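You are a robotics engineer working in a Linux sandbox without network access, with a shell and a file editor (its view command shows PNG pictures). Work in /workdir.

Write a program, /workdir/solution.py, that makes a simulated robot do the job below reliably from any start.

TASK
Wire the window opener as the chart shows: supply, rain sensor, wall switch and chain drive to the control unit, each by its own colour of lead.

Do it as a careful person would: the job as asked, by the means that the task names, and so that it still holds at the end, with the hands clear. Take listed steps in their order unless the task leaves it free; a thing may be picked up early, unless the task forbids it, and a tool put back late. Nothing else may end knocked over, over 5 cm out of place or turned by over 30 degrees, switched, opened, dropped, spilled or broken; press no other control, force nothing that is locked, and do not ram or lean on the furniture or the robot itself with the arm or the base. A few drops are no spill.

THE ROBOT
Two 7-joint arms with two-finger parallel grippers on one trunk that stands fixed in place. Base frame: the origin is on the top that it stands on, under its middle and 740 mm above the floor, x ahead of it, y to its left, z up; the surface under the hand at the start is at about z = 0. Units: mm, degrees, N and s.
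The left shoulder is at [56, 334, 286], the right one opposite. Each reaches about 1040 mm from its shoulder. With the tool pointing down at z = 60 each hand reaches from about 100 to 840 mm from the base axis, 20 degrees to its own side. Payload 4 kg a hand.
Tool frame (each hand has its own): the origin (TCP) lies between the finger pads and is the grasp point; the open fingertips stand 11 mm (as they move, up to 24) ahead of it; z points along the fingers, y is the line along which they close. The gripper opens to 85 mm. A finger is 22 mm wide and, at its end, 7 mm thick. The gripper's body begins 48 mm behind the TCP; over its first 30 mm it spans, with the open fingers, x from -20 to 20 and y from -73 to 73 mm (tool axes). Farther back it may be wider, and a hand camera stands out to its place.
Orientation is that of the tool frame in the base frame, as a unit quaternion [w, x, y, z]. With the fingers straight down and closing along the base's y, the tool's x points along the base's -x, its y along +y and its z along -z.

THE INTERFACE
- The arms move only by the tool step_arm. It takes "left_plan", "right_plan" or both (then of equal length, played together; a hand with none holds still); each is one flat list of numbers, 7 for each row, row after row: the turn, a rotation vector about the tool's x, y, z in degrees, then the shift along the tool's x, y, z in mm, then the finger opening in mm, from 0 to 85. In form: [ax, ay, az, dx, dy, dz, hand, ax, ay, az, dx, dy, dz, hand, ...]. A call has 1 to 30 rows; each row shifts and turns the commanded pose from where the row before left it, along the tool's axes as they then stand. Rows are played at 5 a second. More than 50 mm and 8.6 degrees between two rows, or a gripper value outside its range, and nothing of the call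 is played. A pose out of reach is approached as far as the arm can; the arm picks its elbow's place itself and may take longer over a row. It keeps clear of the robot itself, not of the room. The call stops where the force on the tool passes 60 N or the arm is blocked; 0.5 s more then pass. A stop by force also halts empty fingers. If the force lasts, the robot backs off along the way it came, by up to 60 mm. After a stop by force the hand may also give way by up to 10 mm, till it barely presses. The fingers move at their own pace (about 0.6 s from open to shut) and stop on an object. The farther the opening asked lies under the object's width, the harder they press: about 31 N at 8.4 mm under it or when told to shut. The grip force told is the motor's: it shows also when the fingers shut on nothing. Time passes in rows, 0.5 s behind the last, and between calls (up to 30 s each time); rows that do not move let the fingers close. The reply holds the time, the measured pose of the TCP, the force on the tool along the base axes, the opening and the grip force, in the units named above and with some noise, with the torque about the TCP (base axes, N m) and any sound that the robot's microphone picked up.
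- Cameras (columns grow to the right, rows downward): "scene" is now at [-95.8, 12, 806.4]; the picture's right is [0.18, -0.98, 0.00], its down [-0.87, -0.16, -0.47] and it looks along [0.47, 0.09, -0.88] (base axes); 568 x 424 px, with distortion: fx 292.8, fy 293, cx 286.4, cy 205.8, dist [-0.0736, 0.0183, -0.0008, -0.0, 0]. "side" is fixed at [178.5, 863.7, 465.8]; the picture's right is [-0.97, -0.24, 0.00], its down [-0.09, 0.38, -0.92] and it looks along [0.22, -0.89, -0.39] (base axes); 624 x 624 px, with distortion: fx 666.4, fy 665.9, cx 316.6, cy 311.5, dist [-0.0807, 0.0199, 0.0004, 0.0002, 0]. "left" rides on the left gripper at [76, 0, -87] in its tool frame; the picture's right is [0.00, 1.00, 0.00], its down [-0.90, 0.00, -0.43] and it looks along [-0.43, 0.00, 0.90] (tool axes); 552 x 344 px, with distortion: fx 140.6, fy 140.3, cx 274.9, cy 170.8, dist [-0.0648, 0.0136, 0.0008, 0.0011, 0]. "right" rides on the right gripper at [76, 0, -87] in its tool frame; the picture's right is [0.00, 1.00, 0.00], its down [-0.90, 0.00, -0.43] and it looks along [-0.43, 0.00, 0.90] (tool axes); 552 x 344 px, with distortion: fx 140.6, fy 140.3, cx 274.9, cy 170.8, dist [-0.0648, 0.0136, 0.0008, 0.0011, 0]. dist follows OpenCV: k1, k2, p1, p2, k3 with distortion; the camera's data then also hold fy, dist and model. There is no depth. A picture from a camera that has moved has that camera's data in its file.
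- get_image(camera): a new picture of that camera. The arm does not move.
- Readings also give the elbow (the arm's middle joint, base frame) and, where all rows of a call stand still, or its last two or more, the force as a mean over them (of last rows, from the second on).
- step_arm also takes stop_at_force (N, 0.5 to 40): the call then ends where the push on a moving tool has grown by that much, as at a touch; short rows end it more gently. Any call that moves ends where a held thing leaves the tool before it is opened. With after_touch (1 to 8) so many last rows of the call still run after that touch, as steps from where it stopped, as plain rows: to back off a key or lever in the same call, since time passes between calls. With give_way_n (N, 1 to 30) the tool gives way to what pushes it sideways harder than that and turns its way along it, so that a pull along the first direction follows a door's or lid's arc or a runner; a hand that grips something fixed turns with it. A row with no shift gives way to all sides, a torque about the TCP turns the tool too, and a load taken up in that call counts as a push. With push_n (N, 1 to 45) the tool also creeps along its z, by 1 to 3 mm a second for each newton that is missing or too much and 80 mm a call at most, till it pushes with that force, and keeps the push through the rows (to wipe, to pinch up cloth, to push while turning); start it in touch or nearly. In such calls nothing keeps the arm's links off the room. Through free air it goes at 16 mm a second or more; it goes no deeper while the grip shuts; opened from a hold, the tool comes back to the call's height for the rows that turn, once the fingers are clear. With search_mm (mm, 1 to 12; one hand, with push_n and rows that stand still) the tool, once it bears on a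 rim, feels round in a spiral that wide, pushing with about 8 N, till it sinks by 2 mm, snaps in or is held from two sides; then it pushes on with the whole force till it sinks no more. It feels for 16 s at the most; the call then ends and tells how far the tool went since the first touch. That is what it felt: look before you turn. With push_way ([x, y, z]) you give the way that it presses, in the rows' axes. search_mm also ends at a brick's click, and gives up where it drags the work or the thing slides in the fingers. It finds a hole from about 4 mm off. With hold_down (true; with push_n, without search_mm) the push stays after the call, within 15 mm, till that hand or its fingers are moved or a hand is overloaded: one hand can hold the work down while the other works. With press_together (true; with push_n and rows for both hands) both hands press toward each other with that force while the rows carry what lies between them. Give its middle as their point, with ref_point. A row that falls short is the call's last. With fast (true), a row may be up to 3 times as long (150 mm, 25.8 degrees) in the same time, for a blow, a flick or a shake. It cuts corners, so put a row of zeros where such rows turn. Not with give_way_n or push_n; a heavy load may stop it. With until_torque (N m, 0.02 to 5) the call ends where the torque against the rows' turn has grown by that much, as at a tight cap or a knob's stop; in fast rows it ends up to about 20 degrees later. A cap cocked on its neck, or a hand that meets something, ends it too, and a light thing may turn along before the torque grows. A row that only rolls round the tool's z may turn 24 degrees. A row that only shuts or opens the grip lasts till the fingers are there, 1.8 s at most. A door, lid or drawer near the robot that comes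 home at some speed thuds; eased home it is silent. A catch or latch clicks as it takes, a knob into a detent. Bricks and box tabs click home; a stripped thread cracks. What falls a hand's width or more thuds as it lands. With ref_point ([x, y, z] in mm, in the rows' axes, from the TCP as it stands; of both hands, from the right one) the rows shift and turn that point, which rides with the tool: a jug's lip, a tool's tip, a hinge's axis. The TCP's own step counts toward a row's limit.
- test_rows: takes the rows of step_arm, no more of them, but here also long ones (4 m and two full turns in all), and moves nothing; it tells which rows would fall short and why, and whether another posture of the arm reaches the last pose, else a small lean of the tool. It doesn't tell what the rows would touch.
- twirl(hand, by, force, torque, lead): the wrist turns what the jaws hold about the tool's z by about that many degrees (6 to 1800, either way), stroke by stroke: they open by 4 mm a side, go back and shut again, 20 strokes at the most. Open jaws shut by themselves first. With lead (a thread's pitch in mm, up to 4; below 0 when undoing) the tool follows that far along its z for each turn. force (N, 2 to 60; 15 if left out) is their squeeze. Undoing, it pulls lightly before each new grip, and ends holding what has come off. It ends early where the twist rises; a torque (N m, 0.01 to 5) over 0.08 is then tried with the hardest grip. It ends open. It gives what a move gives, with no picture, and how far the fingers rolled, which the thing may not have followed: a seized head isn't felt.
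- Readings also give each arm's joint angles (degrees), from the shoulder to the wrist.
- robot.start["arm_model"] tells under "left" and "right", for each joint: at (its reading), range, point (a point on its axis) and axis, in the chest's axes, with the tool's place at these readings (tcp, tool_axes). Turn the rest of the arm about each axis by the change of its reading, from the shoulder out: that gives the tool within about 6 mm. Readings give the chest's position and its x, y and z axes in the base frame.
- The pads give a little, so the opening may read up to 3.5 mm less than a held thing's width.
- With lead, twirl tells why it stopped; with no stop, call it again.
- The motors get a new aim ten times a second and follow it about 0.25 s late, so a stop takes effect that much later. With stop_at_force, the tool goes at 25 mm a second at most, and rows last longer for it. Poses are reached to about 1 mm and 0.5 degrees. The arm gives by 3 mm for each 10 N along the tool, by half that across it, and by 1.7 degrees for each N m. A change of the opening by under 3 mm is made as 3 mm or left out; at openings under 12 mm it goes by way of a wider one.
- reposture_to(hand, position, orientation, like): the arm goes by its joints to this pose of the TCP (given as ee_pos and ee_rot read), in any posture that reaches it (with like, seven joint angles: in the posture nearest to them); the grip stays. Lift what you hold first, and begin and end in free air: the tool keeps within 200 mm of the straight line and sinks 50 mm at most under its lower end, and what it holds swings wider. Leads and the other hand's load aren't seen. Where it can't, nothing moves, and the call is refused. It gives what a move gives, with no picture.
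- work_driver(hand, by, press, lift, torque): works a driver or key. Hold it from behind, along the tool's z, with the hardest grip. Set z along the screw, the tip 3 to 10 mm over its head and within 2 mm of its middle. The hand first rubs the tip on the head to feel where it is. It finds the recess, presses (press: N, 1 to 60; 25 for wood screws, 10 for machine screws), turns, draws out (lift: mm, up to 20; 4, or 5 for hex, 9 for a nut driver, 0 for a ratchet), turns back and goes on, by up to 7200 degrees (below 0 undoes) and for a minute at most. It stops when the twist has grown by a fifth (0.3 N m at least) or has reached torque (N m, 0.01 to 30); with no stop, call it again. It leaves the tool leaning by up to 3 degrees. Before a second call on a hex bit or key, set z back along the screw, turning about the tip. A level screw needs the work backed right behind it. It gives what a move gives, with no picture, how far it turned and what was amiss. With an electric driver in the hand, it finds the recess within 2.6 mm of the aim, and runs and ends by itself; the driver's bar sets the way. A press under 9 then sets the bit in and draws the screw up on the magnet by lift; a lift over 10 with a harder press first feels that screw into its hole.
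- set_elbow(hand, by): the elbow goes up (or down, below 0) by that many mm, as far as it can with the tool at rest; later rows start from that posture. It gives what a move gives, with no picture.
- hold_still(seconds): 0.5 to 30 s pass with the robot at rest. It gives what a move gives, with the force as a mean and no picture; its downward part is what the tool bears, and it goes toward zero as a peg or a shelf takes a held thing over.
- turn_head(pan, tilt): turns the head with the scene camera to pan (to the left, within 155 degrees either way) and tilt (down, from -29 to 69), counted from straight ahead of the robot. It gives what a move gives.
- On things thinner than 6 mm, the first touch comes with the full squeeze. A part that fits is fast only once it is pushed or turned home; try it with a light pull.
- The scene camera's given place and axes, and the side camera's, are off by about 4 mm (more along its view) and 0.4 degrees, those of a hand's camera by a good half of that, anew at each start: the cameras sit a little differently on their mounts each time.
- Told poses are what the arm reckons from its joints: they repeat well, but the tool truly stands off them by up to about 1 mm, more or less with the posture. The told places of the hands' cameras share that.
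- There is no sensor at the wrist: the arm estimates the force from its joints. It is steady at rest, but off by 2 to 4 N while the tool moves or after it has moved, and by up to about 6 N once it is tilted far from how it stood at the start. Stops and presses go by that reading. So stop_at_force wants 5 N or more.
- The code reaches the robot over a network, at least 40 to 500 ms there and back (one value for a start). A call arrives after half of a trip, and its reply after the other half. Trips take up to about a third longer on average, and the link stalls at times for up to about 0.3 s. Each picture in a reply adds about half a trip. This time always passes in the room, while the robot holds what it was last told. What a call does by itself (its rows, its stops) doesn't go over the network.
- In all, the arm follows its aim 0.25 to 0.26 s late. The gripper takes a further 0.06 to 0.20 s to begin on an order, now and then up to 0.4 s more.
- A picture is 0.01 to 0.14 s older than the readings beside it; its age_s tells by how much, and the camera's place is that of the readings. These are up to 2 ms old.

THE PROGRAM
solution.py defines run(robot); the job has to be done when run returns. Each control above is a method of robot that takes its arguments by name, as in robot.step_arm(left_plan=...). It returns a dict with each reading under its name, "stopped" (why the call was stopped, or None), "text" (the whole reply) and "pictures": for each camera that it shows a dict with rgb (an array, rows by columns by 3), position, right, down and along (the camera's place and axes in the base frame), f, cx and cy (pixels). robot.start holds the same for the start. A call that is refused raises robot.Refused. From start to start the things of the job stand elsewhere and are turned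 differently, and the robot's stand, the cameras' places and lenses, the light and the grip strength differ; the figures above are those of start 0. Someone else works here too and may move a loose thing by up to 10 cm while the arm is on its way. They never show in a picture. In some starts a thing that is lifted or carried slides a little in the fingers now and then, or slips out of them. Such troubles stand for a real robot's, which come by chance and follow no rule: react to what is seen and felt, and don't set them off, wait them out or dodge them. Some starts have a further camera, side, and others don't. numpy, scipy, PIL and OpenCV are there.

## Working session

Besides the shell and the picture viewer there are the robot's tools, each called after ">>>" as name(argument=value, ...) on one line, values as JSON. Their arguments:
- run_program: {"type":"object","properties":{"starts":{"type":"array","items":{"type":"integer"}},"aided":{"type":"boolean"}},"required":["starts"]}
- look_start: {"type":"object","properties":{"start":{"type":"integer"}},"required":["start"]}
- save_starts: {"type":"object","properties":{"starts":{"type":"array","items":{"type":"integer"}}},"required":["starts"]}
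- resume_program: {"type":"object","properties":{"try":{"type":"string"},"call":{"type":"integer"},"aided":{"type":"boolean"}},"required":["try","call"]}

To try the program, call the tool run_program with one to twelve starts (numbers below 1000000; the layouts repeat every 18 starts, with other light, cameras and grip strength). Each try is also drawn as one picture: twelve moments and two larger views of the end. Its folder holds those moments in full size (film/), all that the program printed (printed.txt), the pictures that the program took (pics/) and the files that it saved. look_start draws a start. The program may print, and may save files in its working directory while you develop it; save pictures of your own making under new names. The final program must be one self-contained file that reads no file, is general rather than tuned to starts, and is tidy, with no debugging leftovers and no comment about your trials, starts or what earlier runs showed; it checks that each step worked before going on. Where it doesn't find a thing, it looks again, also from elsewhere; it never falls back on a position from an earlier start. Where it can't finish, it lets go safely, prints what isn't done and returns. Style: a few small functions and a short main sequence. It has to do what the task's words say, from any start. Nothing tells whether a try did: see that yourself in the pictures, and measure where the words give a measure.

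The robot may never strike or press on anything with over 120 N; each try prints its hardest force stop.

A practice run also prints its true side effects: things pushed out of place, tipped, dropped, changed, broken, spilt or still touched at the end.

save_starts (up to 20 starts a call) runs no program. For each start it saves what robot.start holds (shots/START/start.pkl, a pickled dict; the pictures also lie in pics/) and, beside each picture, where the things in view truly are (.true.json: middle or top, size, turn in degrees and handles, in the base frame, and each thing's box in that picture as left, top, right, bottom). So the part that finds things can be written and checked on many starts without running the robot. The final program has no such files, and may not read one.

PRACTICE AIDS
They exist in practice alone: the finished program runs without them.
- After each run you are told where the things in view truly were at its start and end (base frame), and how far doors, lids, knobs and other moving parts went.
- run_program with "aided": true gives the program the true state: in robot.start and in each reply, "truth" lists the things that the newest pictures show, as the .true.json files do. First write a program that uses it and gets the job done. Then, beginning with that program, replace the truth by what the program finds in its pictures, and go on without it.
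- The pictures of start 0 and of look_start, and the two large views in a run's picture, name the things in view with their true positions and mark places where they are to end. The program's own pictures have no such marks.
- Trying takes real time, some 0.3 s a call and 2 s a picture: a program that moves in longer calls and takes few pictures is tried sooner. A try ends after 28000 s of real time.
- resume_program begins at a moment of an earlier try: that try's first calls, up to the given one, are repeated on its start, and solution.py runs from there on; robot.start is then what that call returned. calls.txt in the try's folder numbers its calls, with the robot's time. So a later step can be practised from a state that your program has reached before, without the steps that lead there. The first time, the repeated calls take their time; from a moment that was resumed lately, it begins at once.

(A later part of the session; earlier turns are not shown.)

```bash
cd /workdir/dev; cat sm.py; cat sv.py; cat hv.py; ls ../runs | tail -30; python3 sm.py '013_*' | cut -c1-220 | head -220
```

```text
import sys,re,glob,os
import numpy as np
def arr(s): return np.array([float(x) for x in s.split()])
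for pat in sys.argv[1:]:
  for d in sorted(glob.glob('/workdir/runs/'+pat)):
    print('==',os.path.basename(d))
    L=open(d+'/log.txt' if os.path.exists(d+'/log.txt') else d+'/printed.txt').read().split('\n')
    cur=None
    def flush():
        global cur
        if cur:
            ins=cur['in']; s=f"{cur['n']:>4} {cur['plan']}"
            if ins:
                A=np.array([i for i,g in ins if g>2]).reshape(-1,3)
                if len(A): s+=f" in{A[0].round().astype(int)} mv{np.abs(A-A[0]).max():.0f}"
                s+=f" g{ins[0][1]:.1f}/{ins[-1][1]:.1f} F{cur['F']}"
            print(s,' '.join(cur['ev']))
        cur=None
    n=0
    for l in L:
        m=re.match(r'(\d+) t',l)
        if m: n=m[1]
        if l.startswith('# open_s'): flush(); cur={'n':n,'plan':'','in':[],'ev':[],'F':0}
        elif l.startswith('# fit_s'): print('   ',l.split('->')[1])
        if not cur: continue
        if l.startswith('# plan'):
            m=re.search(r'(\[[^\]]*\]),([a-zA-Z ]+),.*-> \((\w)\w+,(?:\[[^\]]*\],)?G\(([^)]*),d',l)
            if m: cur['plan']=f"{m[2][:6]:6} {m[3]} {arr(m[1][1:-1]).round().astype(int)} {m[4]}"
        elif l.startswith('# free'): cur['ev'].append('lay')
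        elif l.startswith('# covered'): cur['ev'].append('drawn')
        elif l.startswith('# entry') and l.split()[2]!=cur['plan'].split()[-1].split(',')[0]: cur['ev'].append('sweep'+l.split()[2])
        elif l.startswith('# press'): cur['ev'].append('press')
        elif l.startswith('# scan'): cur['ev'].append('SCAN')
        elif l.startswith('# held'): cur['ev'].append('held'+l.split('->')[1])
        elif l and not l.startswith('#') and not re.match(r'\d+ t',l): cur['ev'].append('<'+l[:150]+'>')
        m=re.search(r' g([\d.]+)(?: in\[([^\]]*)\])?',l)
        if m and float(m[1])<20:
            cur['in'].append((arr(m[2]) if m[2] else np.zeros(3),float(m[1])))
            cur['F']=max(cur['F'],int(np.linalg.norm(arr(re.search(r'F\[([^\]]*)\]',l)[1]))))
        if 'search_mm' in l: cur['ev'].append('search')
        if 'heard' in l: cur['ev'].append(re.search(r'heard: (\w+)',l)[1])
        if 'stopped' in l and 'force' not in l.split('stopped')[1] and 'search_mm' not in l: cur['ev'].append('!'+l.split('stopped')[1][:70])
    flush()
"""sv.py run:i,j,k ...: the scene pictures of runs, rectified in the row's frame"""
import sys,glob; sys.path.insert(0,'/workdir/tmp'); sys.path.insert(0,'/workdir/dev')
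from lib import *
import main as M
tiles=[]
for spec in sys.argv[1:]:
    r,sel=spec.split(':'); d=glob.glob('/workdir/runs/'+r)[0]
    fs=sorted(glob.glob(d+'/pics/*scene.png'),key=lambda f:int(f.split('/')[-1].split('_')[0]))[1:]
    row=M.find_row(M.View(loadpic(fs[0])))
    for i in map(int,sel.split(',')):
        o=M.placed(row,(20,360,7.5))[0]; a=M.placed((0,0,row[2]),(0,-1.5,0))[0]; b=M.placed((0,0,row[2]),(-1.5,0,0))[0]
        t=rect(loadpic(fs[i]),o,a,b,480,220); cv2.putText(t,r+' '+str(i),(5,212),0,.5,(255,0,255),1); tiles.append(t)
while len(tiles)%3: tiles.append(tiles[0]*0)
cv2.imwrite('/workdir/tmp/c.png',np.vstack([np.hstack(tiles[k:k+3]) for k in range(0,len(tiles),3)])[...,::-1])
"""hv.py run:n:x,y ... : the n-th picture taken (by log order), rectified about x,y"""
import sys,glob,re,os; sys.path.insert(0,'/workdir/tmp')
from lib import *
tiles=[]
for spec in sys.argv[1:]:
    d,n,c=spec.split(':'); c=np.array([float(x) for x in c.split(',')]+[7.5])
    d=glob.glob(f'/workdir/runs/{d}')[0]
    log=open(d+'/log.txt' if os.path.exists(d+'/log.txt') else d+'/printed.txt').read().split('\n')
    calls=[int(l.split()[0]) for l in log if re.match(r'\d+ t0 get_i',l)]
    fs=[f for f in sorted(glob.glob(d+'/pics/*.png'),key=lambda f:int(f.split('/')[-1].split('_')[0])) if not os.path.basename(f).startswith('000')]
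    f=fs[calls.index(int(n))]; print(f,len(fs),len(calls))
    tiles.append(rect(loadpic(f),c+[80,80,0],[0,-.4,0],[-.4,0,0],400,400))
while len(tiles)%4 and len(tiles)>4: tiles.append(tiles[0]*0)
cv2.imwrite('/workdir/tmp/c.png',np.vstack([np.hstack(tiles[k:k+4]) for k in range(0,len(tiles),4)])[...,::-1])
009_start14
009_start3
009_start5
009_start8
010_start14
010_start2
010_start7
010_start8
011_start0
011_start1
011_start14
011_start15
011_start9
012_start0
012_start11
012_start15
012_start4
012_start9
013_start0
013_start10
013_start11
013_start13
013_start14
013_start15
013_start16
013_start17
013_start2
013_start7
013_start8
013_start9
== 013_start0
     ([439.8 64.7 -0.1],[2.3 0.5 -0.8 -0.2 0.1 0.1],18)
     ([439.4 64.8 0. ],[-0.6 -0.8 -4.2 0. 0. -0.1],16)
  53 supply l [-188    6 -120] -4,0,r0,t12,o24 in[ 4  0 19] mv1 g15.2/14.8 F21 snap press
  77 POWER  r [-213   92  -85] -4,180,r0,t-12,o24 in[-4  0 20] mv1 g14.8/15.2 F12 snap press
 100 RAIN   r [-32 165 -90] -4,180,r-20,t0,o24 in[-4 -1 24] mv1 g16.3/16.3 F2 lay
 116 RAIN   r [-110  122  -72] -4,0,r0,t12,o24 in[ 5  0 20] mv1 g15.2/14.8 F17 drawn snap press
 145  <blue lead: the plug is not where it was seen>
 150  <blue lead: the plug is not where it was seen>
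 155  SCAN <blue lead: the plug is not where it was seen>
 187 rain s r [-111   60  -48] -4,0,r0,t12,o24 in[64 -6 32] mv51 g2.3/2.3 F9 SCAN sweep28 lay
 239  SCAN <blue lead: the plug is not where it was seen>
 274  SCAN <blue lead: the plug is not where it was seen>
 310 rain s l [-84  46 -14] -4,0,r0,t12,o24 in[30 19 26] mv20 g2.3/2.3 F5 SCAN drawn <blue lead: the plug did not come up with the hand>
 353 rain s r [-26  40   0] -50,0,r0,t12,o24 <blue lead: the fingers came down on something>
 365 rain s l [ -45   36 -160] 16,0,r0,t-32,o24 g0.0/0.0 F3 sweep-4 <blue lead: the plug did not come up with the hand>
 381 rain s l [-25  44 -24] -50,0,r0,t12,o24 SCAN <blue lead: the fingers came down on something>
 417 rain s l [-26  44 -26] -50,0,r0,t12,o24 in[42 21 31] mv48 g2.7/2.7 F6 SCAN sweep-20 <blue lead: the plug did not come up with the hand>
 457 rain s l [-25  43 -27] -38,45,r0,t12,o38 SCAN <blue lead: the fingers came down on something>
 494 rain s l [-28  44 -19] -38,0,r0,t12,o24 SCAN <blue lead: the fingers came down on something>
 530 rain s r [-27  43 -21] -38,0,r0,t12,o24 SCAN <blue lead: the fingers came down on something>
 574 rain s l [-27  43 -20] -50,0,r0,t12,o24 in[43 23 30] mv34 g4.2/4.2 F9 SCAN sweep-12 lay
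 614  <ead(self.robot.step_arm(**{self.name + '_plan': np.ravel(rows[i:i + 30]).tolist()}, **options))> <               for i in range(0, len(rows), 30))> <  File "solution.py", line 324, in <genexpr>> <    return all(se
== 013_start10
     ([439. 14.5 -0. ],[0.6 0.4 0.6 0.1 -0. 0.1],17)
     ([439.7 15.6 0.2],[1.4 1.1 -3.7 -0. -0.2 0.2],17)
  53 supply l [-229   -9  -68] -4,0,r0,t12,o24 in[ 3 -1 19] mv1 g14.8/14.8 F14 snap press
  78 POWER  l [-270  -22  -99] -4,0,r0,t12,o24 in[ 4  0 19] mv1 g15.2/14.8 F13 snap press
 106 rain s l [-52  79 -99] -16,0,r8,t22,o24 in[15  1 30] mv1 g15.6/15.2 F4 drawn lay
 123 rain s l [-94  35 -82] 0,0,r0,t12,o24 in[2 0 4] mv23 g15.2/0.0 F39 search ! in row 5 (left): the arm was blocked (hand on something outside) press press <blue lead: the plug did not snap in>
 170 RAIN   l [-30 173  -9] -4,0,r0,t12,o24 in[ 3  0 19] mv16 g15.2/0.0 F39 search press press <blue lead: the plug did not snap in>
 214 rain s l [-30  27 -11] -8,0,r0,t22,o24 in[12 -1 17] mv8 g15.2/15.2 F26 drawn search lay <blue lead: the plug did not snap in>
 241 RAIN   l [-97 153  -5] 0,0,r0,t12,o24 in[ 2  0 25] mv6 g15.2/15.2 F28 search snap press
 272 rain s l [-62  31 -26] -4,0,r0,t12,o24 in[ 44  -8 -11] mv60 g12.8/2.0 F5 SCAN drawn sweep12 lay
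 320 rain s l [-26   0 -12] -38,0,r0,t12,o24 <blue lead: the fingers came down on something>
 334 rain s l [-28  -3 -13] 8,0,r16,t12,o21 in[-4  0 19] mv1 g14.8/14.8 F6 lay
 350 rain s l [-65  63   4] -4,0,r0,t12,o24 in[ 6  0 25] mv6 g14.8/14.8 F19 drawn sweep28 snap press
 379 wall s r [-74 -25  75] -4,0,r0,t12,o24 in[ 5  0 21] mv1 g14.8/14.8 F17 search snap press
 409 SWITCH r [-120  -62   80] -4,0,r0,t12,o24 in[ 6  0 21] mv1 g14.8/14.8 F14 snap press
 433 chain  r [-164 -157   92] 0,0,r8,t12,o24 in[ 0  0 22] mv1 g15.2/15.2 F13 sweep4 snap press
 461 MOTOR  l [-197 -162   83] -4,180,r0,t-12,o24 in[-5  0 20] mv1 g14.8/14.8 F17 snap press
 487  
== 013_start11
     ([439.3 14.9 0. ],[-3.2 2.5 1.9 -0.1 -0.3 -0. ],14)
     ([439.6 16.2 0.2],[0.9 2.3 -4.1 0. 0.1 0. ],17)
  53 supply l [-221   69 -102] -8,0,r0,t0,o24 in[ 8  0 17] mv1 g14.8/14.8 F18 snap press
  77 POWER  l [-206  130 -111] -4,0,r-8,t12,o24 in[ 3  0 20] mv1 g15.2/14.8 F17 snap press
 102 rain s l [-69 112 -54] -4,0,r0,t12,o24 in[ 7  0 20] mv1 g15.2/14.8 F18 snap press
 128 RAIN   l [-111   78  -45] -4,0,r0,t12,o24 in[ 6  0 20] mv1 g15.2/14.8 F15 sweep28 snap press
 152 wall s r [-86 -59 116] -4,0,r0,t12,o24 in[ 5 -1 20] mv2 g14.8/14.8 F18 snap press
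 177 SWITCH r [-124 -101   91] -4,0,r0,t12,o24 in[ 4 -1 21] mv2 g15.2/14.8 F25 snap press
 207 chain  r [-235   -8  115] -4,0,r0,t12,o24 in[ 3 -1 22] mv2 g15.2/14.8 F22 snap press
 232 MOTOR  l [-264  -70   94] -4,180,r0,t-12,o24 in[-4  0 20] mv1 g14.8/14.8 F10 snap press
 255  
== 013_start13
     ([440. 14.8 -0. ],[1.9 0.7 -0.4 0. 0. 0.2],18)
     ([438.9 14.8 0. ],[0.1 1.3 -4.1 -0. 0.1 0.3],16)
  53 supply l [-197   20 -104] -4,0,r0,t12,o24 in[ 3  0 21] mv1 g15.2/14.8 F18 snap press
  78 POWER  r [-234   69  -85] -4,180,r0,t-12,o24 in[-1  0 18] mv2 g14.8/14.8 F19 snap press
 103 RAIN   l [-103  126  -71] -4,0,r0,t12,o24 in[ 7  1 20] mv4 g15.2/15.2 F30 snap press
 131 rain s l [-160    3  -66] -4,0,r0,t12,o24 in[ 6  1 20] mv1 g14.8/14.8 F19 snap press
 157 SWITCH r [ -61 -148  121] -4,0,r-8,t12,o24 in[ 5  0 22] mv1 g15.2/14.8 F17 snap press
 180 wall s r [-209   -6  126] -4,0,r0,t12,o24 in[ 5  1 21] mv1 g15.2/14.8 F17 snap press
 207 chain  r [-162 -159   92] -8,0,r0,t0,o24 g0.0/0.0 F2 sweep-44 <black lead: the plug did not come up with the hand>
 221 chain  r [-126 -183   89] -4,0,r0,t12,o24 in[ 2  1 19] mv2 g14.8/14.8 F13 sweep-36 search snap press
 245 MOTOR  l [-209 -161   91] -4,180,r0,t-12,o24 in[-3  0 19] mv1 g14.8/15.2 F14 drawn sweep-28 snap press
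 270  
== 013_start14
     ([439.5 15.3 0.1],[-0.5 1.3 -3. -0.1 -0.2 -0.3],17)
     ([439.9 15. 0. ],[-1.2 1.5 -2.9 0.1 0.1 -0.2],18)
  53 supply r [-159  161  -77] -4,0,r0,t12,o24 in[ 3  0 20] mv1 g14.7/14.7 F19 snap press
  78 POWER  r [-206  151  -78] -4,180,r0,t-12,o24 in[-4  0 20] mv1 g14.7/14.7 F21 snap press
 105 RAIN   l [-38 168 -76] -4,0,r16,t0,o24 in[ 6  0 24] mv1 g16.3/16.3 F1 lay
 122 RAIN   l [-89 102 -67] -4,0,r0,t12,o24 in[ 5  0 17] mv1 g15.2/15.2 F31 sweep20 search snap press
 154  SCAN <blue lead: the plug is not where it was seen>
 193  SCAN <blue lead: the plug is not where it was seen>
 225  SCAN <blue lead: the plug is not where it was seen>
 256  SCAN <blue lead: the plug is not where it was seen>
 289  SCAN <blue lead: the plug is not where it was seen>
 327  SCAN <blue lead: the plug is not where it was seen>
 359  SCAN <blue lead: the plug is not where it was seen>
 390  SCAN <blue lead: the plug is not where it was seen>
 423 rain s r [-167  148  115] -26,0,r0,t12,o24 in[-92  97  -1] mv36 g3.7/3.2 F1 SCAN drawn lay
 466 rain s r [-126   57  142] -4,0,r0,t12,o24 in[-80  51   3] mv148 g2.3/2.3 F6 SCAN drawn lay
 518 rain s l [-57  30  -8] -4,0,r0,t12,o24 in[34 -7 24] mv15 g2.3/2.3 F6 sweep12 <blue lead: the plug did not come up with the hand>
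 532 rain s l [ -73   25 -174] 0,0,r0,t12,o24 in[-47   6   8] mv14 g3.2/3.2 F3 drawn <blue lead: the plug did not come up with the hand>
 549 rain s l [-101   44  -43] -8,0,r0,t12,o24 g0.0/0.0 F4 SCAN drawn <blue lead: the plug did not come up with the hand>
 590 rain s l [-64  27 -19] 0,0,r0,t12,o24 SCAN <ead(self.robot.step_arm(**{self.name + '_plan': np.ravel(rows[i:i + 30]).tolist()}, **options))> <               for i in range(0, len(rows), 30))> <  File "solution.py", 
== 013_start15
     ([439.7 63.8 -0.1],[1.2 1.1 0.8 -0.1 -0.1 -0.3],16)
     ([439.3 64.8 -0.1],[-0.4 1. -3.4 0.1 -0. -0.1],16)
  53 supply r [-225   65  -89] -4,180,r0,t-12,o24 in[-4  0 20] mv1 g14.8/14.8 F23 snap press
  79 POWER  r [-273   64  -91] -4,180,r0,t-12,o24 in[-4  0 20] mv1 g15.1/15.1 F22 snap press
 104 RAIN   l [-49 101 -69] -4,0,r0,t12,o24 in[ 5  0 22] mv1 g15.1/14.8 F18 drawn snap press
 130 rain s r [-83  38 155] 0,0,r0,t12,o21 in[-13   0  16] mv1 g15.1/14.8 F6 drawn lay <blue lead: the plug slipped or its lead caught>
 149 rain s l [ -83  100 -132] -8,0,r0,t12,o24 in[ 4  1 17] mv2 g15.1/14.8 F29 drawn ! in row 5 (left): the arm was blocked press lay <blue lead: the plug did not snap in>
 190 rain s l [-90  58 -44] -4,0,r0,t12,o24 in[ 5 -1 25] mv5 g15.1/14.8 F3 sweep20 lay <blue lead: the plug slipped or its lead caught>
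 213 rain s r [-28 126 -32] -8,0,r0,t12,o24 in[ 8  0 24] mv4 g15.1/14.8 F25 snap press
 239 SWITCH l [ -38 -200   84] 0,0,r-8,t12,o24 in[ 2  0 21] mv2 g15.1/14.8 F18 snap press
 265 wall s r [ -86 -195   85] 0,0,r0,t12,o24 in[ 2  0 21] mv1 g15.1/14.8 F15 drawn snap press
 290 chain  r [-155    5  108] -4,0,r0,t12,o24 in[ 4  0 21] mv2 g15.1/15.1 F9 snap
 309 MOTOR  r [-183  -95   83] -4,0,r0,t12,o24 in[ 4  0 20] mv1 g14.8/14.8 F15 snap press
 333  
== 013_start16
     ([439.6 15.3 0.1],[0.8 0.8 -3.6 -0.1 -0.1 -0.2],17)
     ([439.6 15.3 -0. ],[-0.5 1.6 3.7 -0. -0.1 -0.1],17)
  53 supply l [-162   62 -101] -4,0,r0,t12,o24 in[ 4  0 19] mv1 g14.9/14.9 F14 snap press
  79 POWER  r [-210   84  -81] -4,180,r0,t-12,o24 in[-4  0 19] mv1 g14.9/15.1 F14 snap press
 102 RAIN   l [ -63  104 -120] -4,0,r8,t12,o24 in[ 5  0 24] mv1 g15.6/15.1 F12 drawn snap press
 124 rain s l [-141  -17  -81] -4,0,r0,t12,o24 in[ 6  1 20] mv1 g15.1/14.9 F19 snap press
 150 wall s r [ -52 -101   66] -4,0,r0,t12,o24 in[ 6 -1 20] mv1 g14.9/15.1 F25 snap press
 175 SWITCH r [-94 -78  68] -4,0,r0,t12,o24 in[ 6  0 20] mv1 g15.1/14.9 F11 snap press
 198 chain  r [-185  -71  103] 0,0,r0,t12,o24 in[-1  0 19] mv1 g15.1/14.9 F18 sweep4 snap press
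 225 MOTOR  l [-268 -161  111] -4,180,r0,t-12,o24 in[-4  1 20] mv1 g14.9/14.9 F11 snap
 244  
== 013_start17
     ([440.1 115.2 0. ],[0.1 -2.5 2.6 0.1 -0. -0.1],14)
     ([439.6 115. -0. ],[-1.4 -0.9 1.6 -0.1 0.2 -0.2],13)
  50 supply r [-192   50  -96] -4,180,r0,t-12,o24 in[-4  0 20] mv1 g14.8/15.1 F16 snap press
  75 POWER  r [-239   56  -90] -4,180,r0,t-12,o24 in[-4  0 20] mv1 g14.8/15.1 F16 snap press
 101 rain s l [-90   8 -82] -4,0,r0,t12,o24 in[ 7  0 21] mv1 g14.8/14.8 F14 snap press
 125 RAIN   r [-140   16  -55] -4,0,r0,t12,o24 in[ 6  0 20] mv2 g14.8/14.8 F32 snap press
 152 SWITCH l [ -94 -145   72] -4,0,r0,t12,o24 in[ 5  0 20] mv1 g14.8/14.8 F16 snap press
 179 wall s r [-150   23   64] -4,0,r0,t12,o24 in[ 7  0 20] mv2 g14.8/14.8 F24 drawn snap press
 207 chain  r [-202  -24   90] -4,0,r0,t12,o24 in[ 4  0 20] mv1 g14.8/14.8 F9 snap press
 229 MOTOR  r [-250  -26   86] -4,0,r0,t12,o24 in[ 5  0 21] mv1 g14.8/14.8 F14 snap press
 252  
== 013_start2
     ([439.7 15.1 0. ],[0.4 0.4 3.6 0.1 0.1 0. ],15)
     ([439.9 15.4 -0. ],[0.5 0.9 3.1 -0.1 0.3 0.1],15)
  53 supply l [-160   36  -70] -4,0,r0,t12,o24 in[ 4  0 20] mv1 g15.1/14.8 F11 snap press
  75 POWER  l [-204   19  -75] -4,0,r0,t12,o24 in[ 4  0 19] mv1 g15.1/14.8 F19 snap press
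 100 RAIN   l [-56 101 -95] -4,0,r0,t12,o24 in[ 6  0 20] mv1 g15.1/14.8 F18 drawn snap press
 125 rain s l [-123  -17  -56] -4,0,r0,t12,o24 in[ 7  0 20] mv1 g15.1/14.8 F20 snap press
 151 wall s r [-71 -66  94] -4,0,r-8,t12,o24 in[ 5  0 24] mv1 g14.8/14.8 F13 snap press
 177 SWITCH r [-120  -93   72] -4,0,r0,t12,o24 in[ 6  0 20] mv1 g15.1/14.8 F12 snap press
 201 chain  l [-244 -164   86] -4,180,r0,t-12,o24 in[-4  0 21] mv1 g15.1/14.8 F19 drawn snap press
 227 MOTOR  r [-177 -133   92] -4,0,r8,t12,o24 in[ 2  0 20] mv1 g15.1/15.1 F12 sweep4 snap press
 250  
== 013_start7
     ([440. 14.5 -0.1],[1.2 -3.1 2.8 0. -0. -0.2],14)
     ([440. 15.5 -0. ],[-2.6 1.2 -0. -0.1 0. -0. ],16)
  53 supply l [-220  101  -80] -8,0,r-8,t0,o24 in[ 8  1 20] mv1 g14.7/14.7 F17 snap press
  77 POWER  r [-266   91  -88] -4,180,r0,t-12,o24 in[-4 -1 20] mv2 g15.2/15.2 F17 snap press
 103 RAIN   l [ -84  107 -114] -4,0,r0,t12,o24 in[ 5  1 22] mv2 g14.7/14.7 F13 drawn snap press
 128 rain s r [-134  116  -68] -4,0,r0,t12,o24 in[ 7  1 22] mv1 g14.7/15.2 F18 drawn sweep-12 snap press
 154 SWITCH r [ -53 -103  113] -4,0,r-8,t12,o24 in[ 7  0 22] mv2 g15.2/14.7 F17 snap press
 179 wall s r [-108  -51   62] -4,0,r0,t12,o24 in[18  0 25] mv1 g15.2/14.7 F8 snap
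 202 chain  r [-87  13  61] -4,0,r0,t12,o24 in[ 3  0 21] mv1 g15.2/14.7 F19 drawn snap press
 227 MOTOR  r [-130   30   59] -4,0,r0,t12,o24 in[ 3  0 20] mv1 g15.2/14.7 F12 snap press
 251  
== 013_start8
     ([439.5 15. -0. ],[-2. 0.3 1.4 0.2 -0.2 -0.2],13)
     ([439.9 15.4 0. ],[-2.9 0.1 -0.2 -0. -0.1 -0.2],14)
  53 supply r [-182  151  -91] -4,180,r0,t-12,o24 in[-5  0 20] mv1 g14.8/15.3 F15 snap press
  77 POWER  r [-230  152  -92] -4,180,r0,t-12,o24 in[-4  0 20] mv1 g15.3/15.3 F13 snap press
 100 rain s l [-108   -3  -96] -4,0,r0,t12,o24 in[ 6  0 20] mv1 g14.8/15.3 F13 snap press
 123 RAIN   l [-151   35  -59] -4,0,r0,t12,o24 in[ 6  0 20] mv1 g14.8/14.8 F14 snap press
 151 SWITCH r [ -29 -180   99] -4,0,r-20,t-12,o24 in[ 6 -1 25] mv1 g16.8/16.8 F4 lay
 167 SWITCH r [ -92 -133   73] -4,0,r0,t12,o24 in[ 6  0 20] mv1 g14.8/14.8 F15 snap press
 193 wall s r [-28 -85  -4] -4,0,r0,t12,o24 in[ 6  0 21] mv1 g14.8/15.3 F9 snap
 212 chain  r [-195  -66   81] -4,0,r0,t12,o24 in[ 5  0 20] mv1 g15.3/14.8 F20 snap press
 236 MOTOR  r [-241  -72   87] -8,0,r0,t0,o24 in[ 9  0 17] mv2 g15.3/14.8 F10 snap press
 258  
== 013_start9
     ([439.7 15.4 0. ],[-0.3 0.1 1.5 0. 0. 0.1],16)
     ([439.7 15. -0. ],[2.6 1.4 -0. 0. 0.1 -0.2],17)
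  53 supply l [-187  -18 -118] -4,0,r0,t12,o24 in[ 4  0 21] mv1 g15.1/15.1 F15 snap press
  77 POWER  l [-228    1 -123] -4,0,r0,t12,o24 in[ 3  0 19] mv1 g14.8/15.1 F13 snap press
 101 rain s l [-88  46 -81] -4,0,r0,t12,o24 in[ 6  0 22] mv1 g14.8/14.8 F28 search snap press
 130  SCAN <blue lead: the plug is not where it was seen>
 161  SCAN <blue lead: the plug is not where it was seen>
 193  SCAN <blue lead: the plug is not where it was seen>
 225  SCAN <blue lead: the plug is not where it was seen>
 257  SCAN <blue lead: the plug is not where it was seen>
 288  SCAN <blue lead: the plug is not where it was seen>
 321  SCAN <blue lead: the plug is not where it was seen>
 353  SCAN <blue lead: the plug is not where it was seen>
 384  SCAN <blue lead: the plug is not where it was seen>
 417  SCAN <blue lead: the plug is not where it was seen>
 448  SCAN <blue lead: the plug is not where it was seen>
 480  SCAN <blue lead: the plug is not where it was seen>
 512  SCAN <blue lead: the plug is not where it was seen>
 544  SCAN <blue lead: the plug is not where it was seen>
 576  SCAN <blue lead: the plug is not where it was seen>
 608  <ot.reposture_to(hand=self.name, position=self.home[:3].tolist(), orientation=[w, x, y, z],> <              ~~~~~~~~~~~~~~~~~~~~~~~^^^^^^^^^^^^^^^^^^^^^^^^^^^^^^^^^^^^^^^^^^^^^^^^^^^^^^^^^^^^^^^^^^^^^^^^^^^> <     
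```

View /workdir/start0/pics/000_scene.png

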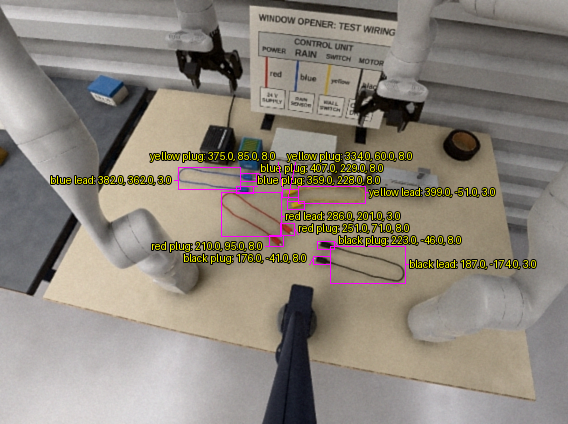

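```bash
cd /workdir/dev; python3 sv.py 013_start0:0,3,4,5 013_start14:0,3,4,5 013_start9:0,2,3,4
```

```text
(no output)
```

View /workdir/tmp/c.png

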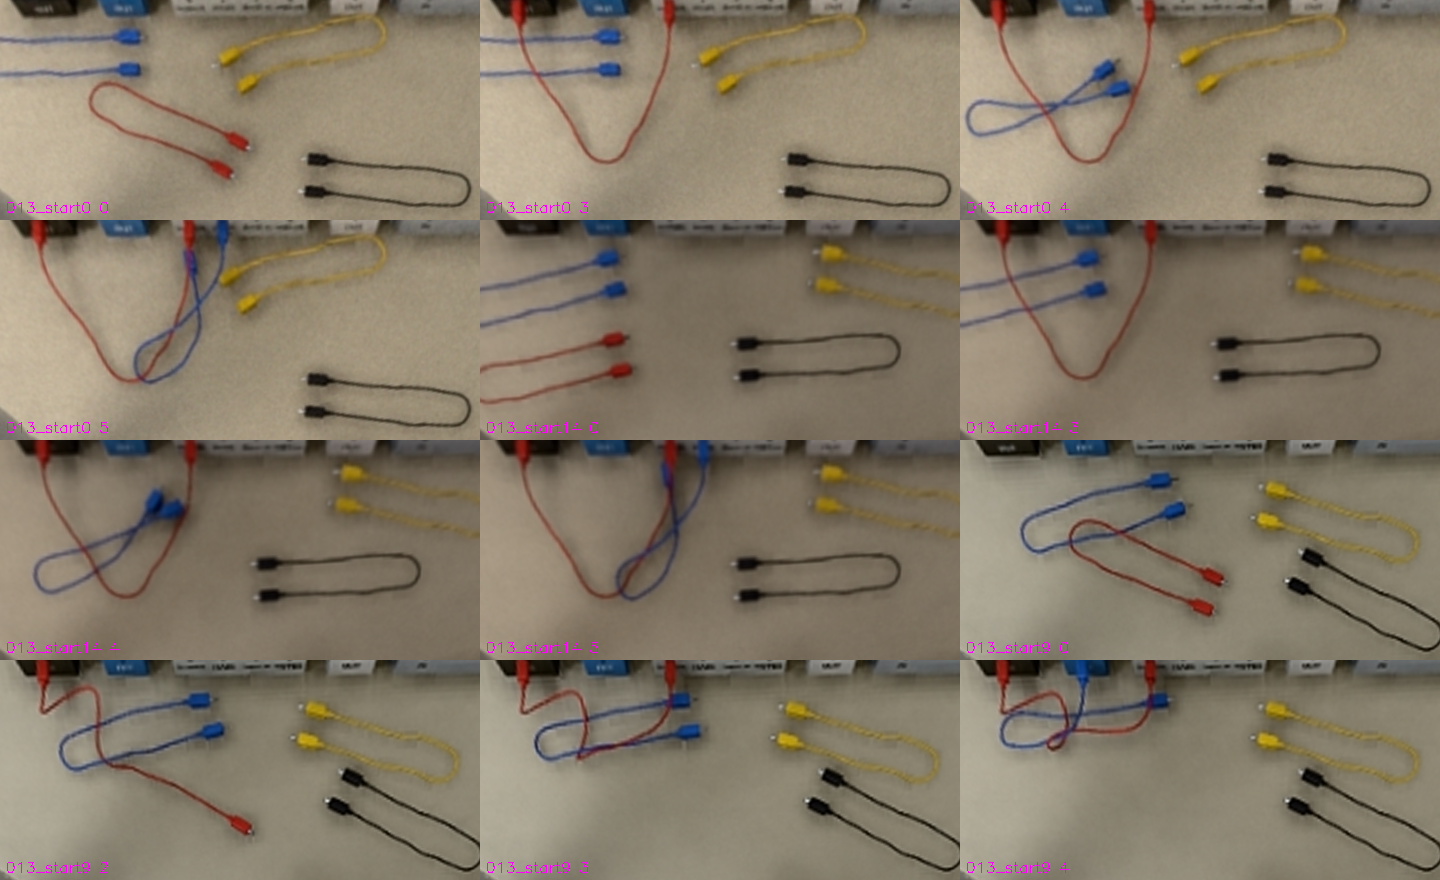

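```bash
cd /workdir/dev; python3 sm.py '00[5-9]_*' '01*' 2>/dev/null | grep -E "^==|r-?(12|16|20|24|28)," | grep -B1 -E "r-?(12|16|20|24|28)," | cut -c1-200; cat t9.py; ls ../tmp | head -50; cat ../tmp/lib.py
```

```text
== 010_start14
 102 rain s r [-37 167 -76] -4,0,r16,t12,o24 in[ 4  2 26] mv1 g16.3/16.3 F4 lay
--
== 010_start8
 147 wall s r [ -28 -179   98] 16,0,r-24,t0,o24 in[-14  -2  25] mv1 g16.4/16.0 F5 lay
--
== 011_start1
  95 rain s l [-40   3 -87] -16,0,r16,t12,o24 in[18  2 28] mv1 g15.9/15.9 F3 lay
== 011_start14
 102 rain s r [-36 167 -76] -4,0,r16,t12,o24 in[ 3  1 26] mv1 g16.1/16.1 F2 lay
 184 wall s l [ -36 -202   81] -26,0,r-16,t0,o24 in[28  0 23] mv1 g8.7/8.7 F6 drawn lay
--
== 011_start9
  77 rain s l [-41  64 -84] -8,0,r16,t12,o24 in[11  0 27] mv1 g15.7/15.1 F2 lay
== 012_start0
 100 rain s l [-33 167 -91] -4,0,r20,t-12,o24 in[ 8  1 24] mv1 g16.3/16.3 F3 lay
--
== 012_start15
1071 wall s r [ -38 -201   84] -4,0,r-16,t12,o24 in[ 7  0 26] mv1 g15.1/15.1 F5 lay
--
== 012_start9
  94 rain s l [-40  60 -85] -4,0,r16,t12,o24 in[ 8  0 26] mv1 g15.7/15.7 F3 lay
== 013_start0
 100 RAIN   r [-32 165 -90] -4,180,r-20,t0,o24 in[-4 -1 24] mv1 g16.3/16.3 F2 lay
== 013_start10
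 334 rain s l [-28  -3 -13] 8,0,r16,t12,o21 in[-4  0 19] mv1 g14.8/14.8 F6 lay
--
== 013_start14
 105 RAIN   l [-38 168 -76] -4,0,r16,t0,o24 in[ 6  0 24] mv1 g16.3/16.3 F1 lay
--
== 013_start8
 151 SWITCH r [ -29 -180   99] -4,0,r-20,t-12,o24 in[ 6 -1 25] mv1 g16.8/16.8 F4 lay
import sys,time; sys.path.insert(0,'/workdir/tmp'); sys.path.insert(0,'/workdir/dev')
from lib import *
import main as M
np.set_printoptions(precision=0,suppress=True,linewidth=200)
class R:
    class Refused(Exception): pass
for i in range(18):
    r=R(); r.start=load(i); b=M.Bench(r); b.locate_row(); b.view=M.View(r.start['pictures']['scene'])
    for a in b.arms: a.row=b.row
    P={c:M.find_plugs(b.view,im,b.row) for c,im in b.maps(b.view,b.row).items()}
    out=[]; b.plugs=P
    t0=time.time()
    def handle(seen,s):
        a,g=b.plan(b.arms,seen,s)
        if s.colour in('blue','yellow'): out.append(f"{s.name[:6]}{seen}")
        if not b.socket_grip(a,g,s):
            b.free_spot(a,g,seen,seen,s); out.append(f"mate{[p.place for p in P[s.colour] if p.place is not seen][0]} {g[:5]} ->{b.laid.pop(s.colour)}")
    b.handle=handle; b.scan=lambda c:[]
    for k in range(0,8,2):
        try: b.advance(M.SOCKETS[k:k+2])
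        except M.Setback as e: out.append(f"{k} {e}")
    print(i,f'{time.time()-t0:.1f}s',' | '.join(' '.join(o.split()) for o in out))
base.py
c.png
c1.png
c2.png
crop.py
d.png
lib.py
m0.png
m1.png
m2.png
mont.py
mont2.py
r1.py
r2.py
r3.py
r4.py
r5.py
s0.png
s1.png
s2.png
tile.py
import pickle, json, numpy as np, cv2
def load(i): return pickle.load(open(f'/workdir/shots/{i}/start.pkl','rb'))
def loadpic(path):
    p=json.load(open(path.replace('.png','.json')))
    p={k:(np.array(v,float) if isinstance(v,list) else v) for k,v in p.items()}
    p['rgb']=cv2.imread(path)[...,::-1].copy(); return p
def project(p,X):
    X=np.asarray(X,float)-p['position']
    z=X@p['along']; x=X@p['right']/z; y=X@p['down']/z
    k1,k2,p1,p2,k3=p['dist']; r=x*x+y*y; g=1+k1*r+k2*r*r+k3*r**3
    xd=x*g+2*p1*x*y+p2*(r+2*x*x); yd=y*g+p1*(r+2*y*y)+2*p2*x*y
    return np.stack([p['f']*xd+p['cx'],p['fy']*yd+p['cy']],-1)
def ray(p,uv):
    K=np.array([[p['f'],0,p['cx']],[0,p['fy'],p['cy']],[0,0,1]])
    q=cv2.undistortPointsIter(np.asarray(uv,float).reshape(-1,1,2),K,np.array(p['dist'],float),None,None,(3,50,1e-9)).reshape(-1,2)
    d=q[:,:1]*p['right']+q[:,1:]*p['down']+p['along']
    return d/np.linalg.norm(d,axis=1,keepdims=True)
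def rect(p,o,a,b,w,h,interp=cv2.INTER_CUBIC):
    u,v=np.meshgrid(np.arange(w),np.arange(h))
    X=np.asarray(o,float)+u[...,None]*np.asarray(a,float)+v[...,None]*np.asarray(b,float)
    m=project(p,X).astype(np.float32)
    return cv2.remap(p['rgb'],m[...,0],m[...,1],interp)
```

```bash
cd /workdir/runs/013_start0; sed -n '/^100 t/,/^146 t/p' log.txt | cut -c1-260
```

```text
100 t0 get_i scene red[425, 137, 38] red[425, 350, 38] blu[359, 228, 8] blu[407, 229, 8] yel[334, 60, 8] yel[375, 85, 8] bla[176, -41, 8] bla[223, -46, 8]
# find_plugs (.,.,[444. 70.6 -0.7]) -> ()
# find_plugs (.,.,[444. 70.6 -0.7]) -> ([-34.1 165.3 -87.4] q1.00,[-83.4 166.1 -90.6] q0.95)
# find_plugs (.,.,[444. 70.6 -0.7]) -> ([-106.4 -7.5 122.5] q0.98,[-65.3 18.6 121.3] q0.98)
# find_plugs (.,.,[444. 70.6 -0.7]) -> ([-218.9 -115.8 84.4] q1.17,[-267.4 -111.8 85.1] q1.16)
# open_sockets () -> (rain sensor,RAIN,wall switch,SWITCH,chain drive,MOTOR)
# plan ((left,right),[-34.1 165.3 -87.4],RAIN) -> (right,G(-4,180,r-16,t-12,o21,d24.6))
101 t200 step_ r n19 [406.9 203.9 132.3 92.4 0.3 -12.5] F[1 0 0] g23.9
102 t201 step_ r n1 [407.4 203.6 131.9 92.3 0.2 -12.3] F[0 0 -1] g23.9
103 t0 get_i right
# find_plugs (.,.,[439.4 64.8 0. ],[-34.1 165.3 -87.4],(130,130)) -> ([-32.5 164.6 -90. ] q1.31,[-81.8 164.3 -92.5] q1.25)
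# clutter 16:0/0 8:0/0 0:0/0 -4:0/0 -8:0/0 -16:0/0 -26:0/0 -38:0/0 -50:0/0
# inspect (right,G(-4,180,r-16,t-12,o21,d24.6),[-34.1 165.3 -87.4],blue) -> ([-32.5 164.6 -90. ],.)
# plan ((right),[-32.5 164.6 -90. ],RAIN,.) -> (right,G(-4,180,r-20,t0,o24,d24.0))
104 t204 step_ r n4 [398.3 233. 119.9 89.9 -19.9 0.3] F[0 0 -1] g23.9
105 t204 step_ r n1 [398.5 233. 119.9 89.9 -19.9 0.3] F[0 0 -1] g23.9
106 t206 step_ r n4 [399.1 232.8 69.9 90.4 -20. -0.1] F[1 1 -1] g23.9
107 t207 step_ r n1 [399.3 232.7 70.4 90.4 -20. -0.1] F[1 1 -1] g23.9
108 t211 step_ r n21 [398. 232.6 29.3 89.9 -20. -0.1] F[0 0 -1] g23.9 stop_at_force
# entry -4
# straddle (right,G(-4,180,r-20,t0,o24,d24.0),[-32.5 164.6 -90. ],.) -> False
109 t213 step_ r n2 [398.4 232.9 30.8 89.9 -20. 0. ] F[0 -2 1] g16.3 in[-3.9 -0.7 24. ]
110 t215 step_ r n7 [398.4 232.8 85.4 89.9 -20. -0.1] F[2 0 -1] g16.3 in[-3.8 -0.8 24.6] stop_at_force
# pick (right,G(-4,180,r-20,t0,o24,d24.0),[-32.5 164.6 -90. ],.) -> G(-4,180,r-20,t0,o24,d24.8)
# free_spot (right,G(-4,180,r-20,t0,o24,d24.8),[-34.1 165.3 -87.4],[-32.5 164.6 -90. ],RAIN) -> [330. 187.9 32.3 117. 0. 0. ]
111 t219 step_ r n7 [330.3 187.7 71.6 116.8 -0.2 -0. ] F[1 1 -1] g16.3 in[-4.1 -0.2 23.6] stop_at_force
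112 t223 step_ r n14 [329.5 188.1 33.1 116.8 -0.2 -0. ] F[0 -1 1] g16.3 in[-3.4 -0.1 24.1] stop_at_force
113 t224 step_ r n2 [329.5 188.1 33. 116.8 -0.2 -0. ] F[0 -1 0] g38.0
114 t226 step_ r n6 [329.2 188. 134.5 116.8 -0.2 -0. ] F[1 0 -2] g38.0
115 t231 step_ r n20 [416. -476.5 430.3 -21.8 0.1 -0.1] F[2 0 1] g38.0 j[-30 10 -10 72 2 97 -1]
116 t0 get_i scene red[425, 137, 38] red[425, 350, 38] blu[359, 207, 8] blu[330, 185, 8] yel[334, 60, 8] yel[375, 85, 8] bla[176, -41, 8] bla[223, -46, 8]
# find_plugs (.,.,[444. 70.6 -0.7]) -> ()
# find_plugs (.,.,[444. 70.6 -0.7]) -> ([-110.8 120.7 -70.6] q1.01,[-82.6 144.5 -50.6] q0.99)
# find_plugs (.,.,[444. 70.6 -0.7]) -> ([-106.4 -7.5 121.9] q0.99,[-65.3 18.2 121.9] q0.97)
# find_plugs (.,.,[444. 70.6 -0.7]) -> ([-218.9 -115.8 84.4] q1.17,[-267.4 -112. 85. ] q1.16)
# open_sockets () -> (rain sensor,RAIN,wall switch,SWITCH,chain drive,MOTOR)
# plan ((left,right),[-110.8 120.7 -70.6],RAIN) -> (right,G(-4,0,r0,t12,o24,d19.7))
117 t237 step_ r n20 [317.1 217.6 132.3 -70.6 -0. 12.1] F[0 -1 -1] g38.0
118 t237 step_ r n1 [317.7 217.1 132.7 -70.7 0.1 12.2] F[1 -1 -1] g38.0
119 t0 get_i right
# find_plugs (.,.,[439.4 64.8 0. ],[-110.8 120.7 -70.6],(130,130)) -> ([-109.9 122.3 -71.9] q1.22,[-80.7 144.5 -54.4] q1.21)
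# clutter 16:15/15 8:2/0 0:0/0 -4:0/0 -8:0/0 -16:0/0 -26:0/0 -38:0/0 -50:0/0
# inspect (right,G(-4,0,r0,t12,o24,d19.7),[-110.8 120.7 -70.6],blue) -> ([-109.9 122.3 -71.9],.)
# plan ((right),[-109.9 122.3 -71.9],RAIN,.) -> (right,G(-4,0,r0,t12,o24,d19.7))
120 t240 step_ r n1 [326.9 193.7 121. -71.7 0. 12.2] F[1 0 0] g23.9
121 t240 step_ r n1 [326.8 193.6 120.9 -71.8 -0.1 12.1] F[1 0 0] g23.9
122 t241 step_ r n1 [327. 195.1 119.5 -71.8 0. 11.8] F[1 0 0] g23.9
123 t242 step_ r n1 [326.9 195.2 119.4 -71.8 0. 11.8] F[1 -1 0] g23.9
124 t243 step_ r n4 [326.7 194.4 66.2 -71.6 0.1 11.8] F[1 0 0] g23.9
125 t244 step_ r n1 [327.3 194. 67. -72.1 -0. 12.1] F[1 1 -2] g23.9
126 t249 step_ r n21 [327. 194.7 25.8 -72.1 -0. 12.1] F[2 2 2] g23.9 stop_at_force
# covered
# entry -4
# straddle (right,G(-4,0,r0,t12,o24,d19.7),[-109.9 122.3 -71.9],.) -> True
127 t250 step_ r n2 [326.9 194.8 26.1 -71.7 -0.1 12.1] F[2 0 2] g15.2 in[5.3 -0.2 19.7]
128 t252 step_ r n8 [316. 227.2 31. -71.7 -0.1 12.1] F[0 -1 -1] g15.2 in[5.7 0. 19.6] stop_at_force
129 t255 step_ r n7 [315.9 227.9 87. -71.7 0.1 12.1] F[0 0 0] g15.2 in[5.4 -0.1 19.6] stop_at_force
# pick (right,G(-4,0,r0,t12,o24,d19.7),[-109.9 122.3 -71.9],.) -> G(-4,0,r0,t12,o24,d19.0)
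130 t262 step_ r n13 [377.7 87.9 80.7 -0.2 0. 12.2] F[1 -1 0] g14.8 in[5.1 -0.1 20.2] stop_at_force
131 t263 step_ r n3 [378.3 88.9 56.7 -0.2 0. 11.7] F[1 -1 0] g14.8 in[5.7 -0.1 20.3]
132 t264 step_ r n3 [399.4 88.7 56.6 0.2 -0. 12. ] F[0 0 -1] g14.8 in[5.5 -0.3 20.2]
133 t265 step_ r n1 [399.3 88.9 56.9 0.2 -0. 12.1] F[0 0 -1] g14.8 in[5.5 -0.1 20.5]
134 t266 step_ r n1 [398.1 88.8 57. 0.2 -0. 12.1] F[1 0 0] g14.8 in[5.7 -0.2 20.6]
135 t267 step_ r n1 [398.2 88.7 57. 0.2 -0. 12.1] F[1 0 0] g14.8 in[5.6 -0.3 20.6]
136 t272 step_ r n23 [411.7 89.2 57. 0.3 -0.3 11.8] F[0 -1 -1] g14.8 in[5.2 0.2 20.5] stop_at_force stopped in row 23 (right): force
137 t274 step_ r n5 [411.8 89.4 57.1 -0. 0. 11.7] F[-7 -4 2] g14.8 in[5.1 0.4 20.6]
138 t275 step_ r n5 [411.9 89.4 57. -0.2 0.1 11.9] F[-13 -3 2] g14.8 in[5. 0.4 20.5]
139 t277 step_ r n5 [412.6 89.3 57. 0. 0.2 11.6] F[-17 -4 3] g14.8 in[5.6 0.4 19.5]
140 t278 step_ r n5 [416.2 89.1 56.9 0.1 -0.4 11.8] F[-17 -3 2] g14.8 in[5.7 -0. 20.5] heard: snap
141 t280 step_ r n4 [416.4 89. 56.6 0.1 -0. 12.5] F[-4 2 -3] g14.8 in[5.3 0. 20.2]
# press (right,[417.4 88.8 56.6 0. 0. 12. ],[1. 0. 0.],[1.1 -0.2 -0.2]) -> None
# insert (right,G(-4,0,r0,t12,o24,d19.0),RAIN) -> None
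142 t281 step_ r n2 [418.8 87.6 57.6 0.1 -0. 13. ] F[0 0 -1] g23.9
143 t282 step_ r n4 [418.5 87.3 134.6 0.1 0.1 13. ] F[1 -1 0] g23.9
144 t287 step_ r n16 [412. -476. 431.6 -22. -0.1 0. ] F[-1 -1 -1] g23.9 j[-52 13 -40 72 8 98 -8]
145 t0 get_i scene red[425, 137, 38] red[425, 350, 38] blu[401, 142, 8] blu[426, 89, 38] yel[334, 60, 8] yel[375, 85, 8] bla[176, -41, 8] bla[223, -46, 8]
# find_plugs (.,.,[444. 70.6 -0.7]) -> ()
# find_plugs (.,.,[444. 70.6 -0.7]) -> ([-44.6 73.3 8.8] q0.69)
# find_plugs (.,.,[444. 70.6 -0.7]) -> ([-106.5 -7.4 122.5] q1.01,[-65.3 17.3 122.6] q0.93)
# find_plugs (.,.,[444. 70.6 -0.7]) -> ([-267.4 -112. 85. ] q1.18,[-218.9 -115.8 84.4] q1.17)
# open_sockets () -> (rain sensor,wall switch,SWITCH,chain drive,MOTOR)
# plan ((left,right),[-44.6 73.3 8.8],rain sensor) -> (left,G(-16,0,r0,t12,o24,d19.7))
146 t291 step_ l n12 [359.5 132.4 134.1 8.7 0.1 11.9] F[0 1 0] g23.9
```

```bash
cd /workdir/runs; grep -h "^# insert" 01*/log.txt | grep -o ",r-\?[0-9]*,t.*" | sed -E 's/,t[^)]*\)//' | sort | uniq -c | sort -rn | head -30; cd ../dev; cat ds.py; cat t11.py; cat t13.py
```

```text
     26 ,r0,POWER) -> None
     23 ,r0,RAIN) -> None
     22 ,r0,wall switch) -> None
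     22 ,r0,chain drive) -> None
     22 ,r0,SWITCH) -> None
     22 ,r0,MOTOR) -> None
     21 ,r0,rain sensor) -> None
     10 ,r12,supply) -> None
      8 ,r0,supply) -> None
      6 ,r-12,supply) -> None
      2 ,r12,rain sensor) -> None
      2 ,r-24,supply) -> None
      1 ,r12,MOTOR) -> None
      1 ,r-12,wall switch) -> None
      1 ,r-12,chain drive) -> None
"""inspect pictures of practice runs, with the true plug middles where the run was aided"""
import sys,glob,re,os; sys.path.insert(0,'/workdir/tmp'); sys.path.insert(0,'/workdir/dev')
from lib import *
import main as M
def arr(s): return np.array([float(x) for x in s.split()])
def cases(*pats):
  for pat in pats:
    for d in sorted(glob.glob('/workdir/runs/'+pat)):
        L=open(d+'/log.txt').read().split('\n')
        fs=[f for f in sorted(glob.glob(d+'/pics/*.png')) if not os.path.basename(f).startswith('000')]
        k=-1; mounts={}; poses={}; last=None; sock=None; T=[]
        for i,l in enumerate(L):
            m=re.match(r'\d+ t\d+ \w+ ([lr]) n\d+ \[([^\]]*)\]',l)
            if m: poses[m[1]]=arr(m[2]); last=m[1]
            if l.startswith('# fit_s'): mounts[last]=arr(re.findall(r'\[([^\]]*)\]',l.split('->')[1])[1])
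            if l.startswith('# open_s'): seated={s for s in M.SOCKETS if s.name not in l.split('->')[1].strip(' ()').split(',')}; sock=None
            if l.startswith('# plan'): sock=[s for s in M.SOCKETS if '],'+s.name in l][0]
            m=re.match(r'(\d+) t0 get_i (\w+)',l)
            if m:
                k+=1
                if m[2]=='scene': T=[(c,np.array(eval(p),float)) for c,p in re.findall(r'(\w\w\w)(\[[^\]]*\])',l)]
                elif sock and '(130,130)' in L[i+1]:
                    a=re.findall(r'\[([^\]]*)\]',L[i+1]); row=arr(a[0])
                    yield dict(name=f'{d[14:]}:{m[1]}',view=M.View(loadpic(fs[k]),mounts[m[2][0]]),row=row,place=arr(a[1]),colour=sock.colour,seated=seated,poses=dict(poses),
                               truth=[M.within(row,p)[0] for c,p in T if c==sock.colour[:3] and p[2]<25])
def maps(c):
    class A: opening=24
    b=M.Bench.__new__(M.Bench); b.seated=c['seated']; b.hands=[]
    for p in c['poses'].values(): a=A(); a.pose=p; b.hands.append(a)
    return b.maps(c['view'],c['row'])
def scenes(*pats):
  for pat in pats:
    for d in sorted(glob.glob('/workdir/runs/'+pat)):
        L=open(d+'/log.txt').read().split('\n')
        fs=[f for f in sorted(glob.glob(d+'/pics/*.png')) if not os.path.basename(f).startswith('000')]
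        k=-1; prev=None; true_row=None
        for i,l in enumerate(L):
            if l.startswith('# fit_s'): true_row=arr(re.findall(r'\[([^\]]*)\]',l.split('->')[1])[0])
            m=re.match(r'(\d+) t0 get_i (\w+)',l)
            if m:
                k+=1
                if m[2]=='scene' and i+5<len(L) and L[i+5].startswith('# open_s') and l.split('scene')[1]!=prev:
                    prev=l.split('scene')[1]
                    T=[(c,np.array(eval(p),float)) for c,p in re.findall(r'(\w\w\w)(\[[^\]]*\])',l)]
                    row=arr(re.findall(r'\[([^\]]*)\]',L[i+1])[0])
                    seated={s for s in M.SOCKETS if any(c==s.colour[:3] and np.linalg.norm(M.within(true_row,p)[0]-(-14,s.y,38))<5 for c,p in T)}
                    yield dict(name=f'{d[14:]}:{m[1]}',view=M.View(loadpic(fs[k])),row=row,seated=seated,poses={},
                               truth={col:[M.within(true_row,p)[0] for c,p in T if c==col[:3] and p[2]<25] for col in ('red','blue','yellow','black')})
from ds import *
np.set_printoptions(precision=0,suppress=True,linewidth=200)
E=[];Q=[]
for c in cases(*sys.argv[1:]):
    mp=maps(c); ps=M.find_plugs(c['view'],mp[c['colour']],c['row'],c['place'],(130,130))
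    T=[t for t in c['truth'] if np.abs(t[:2]-c['place'][:2]).max()<120]
    bad=False
    for t in T:
        e=min([np.linalg.norm(p.place[:2]-t[:2]) for p in ps],default=99); E.append(e); bad|=e>4.5
    for p in ps:
        e=min([np.linalg.norm(p.place[:2]-t[:2]) for t in c['truth']],default=99); bad|=e>8
        if e<4.5: Q.append(p.match)
    if bad: print(c['name'],c['colour'],*T,'|',*[f'{p.place}{p.match:.2f}' for p in ps])
E=np.array(E); print(len(E),np.median(E).round(2),np.percentile(E,80).round(2),(E>4.5).sum(),np.percentile(Q,[0,5,50,100]).round(2).tolist())
from ds import *
np.set_printoptions(precision=0,suppress=True,linewidth=200)
E=[];Q=[];F=[]
for c in list(scenes(*sys.argv[1:])):
  mp=maps(c)
  for col,T in c['truth'].items():
    ps=M.find_plugs(c['view'],mp[col],c['row']); bad=False
    for t in T:
        e=min([np.linalg.norm(p.place[:2]-t[:2]) for p in ps],default=99); E.append(e); bad|=e>9
    for p in ps:
        e=min([np.linalg.norm(p.place[:2]-t[:2]) for t in T],default=99); bad|=e>15 and p.match>.75
        (Q if e<15 else F).append(p.match)
    if bad: print(c['name'][1:],col,*T,'|',*[f'{p.place}{p.match:.2f}' for p in ps])
E=np.array(E); print(len(E),np.median(E).round(2),np.percentile(E,80).round(2),(E>9).sum(),[round(float(x),2) for x in np.percentile(Q,[0,1,5,50,100])],len(F),[round(float(x),2) for x in np.sort(F)[-12:]])
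```

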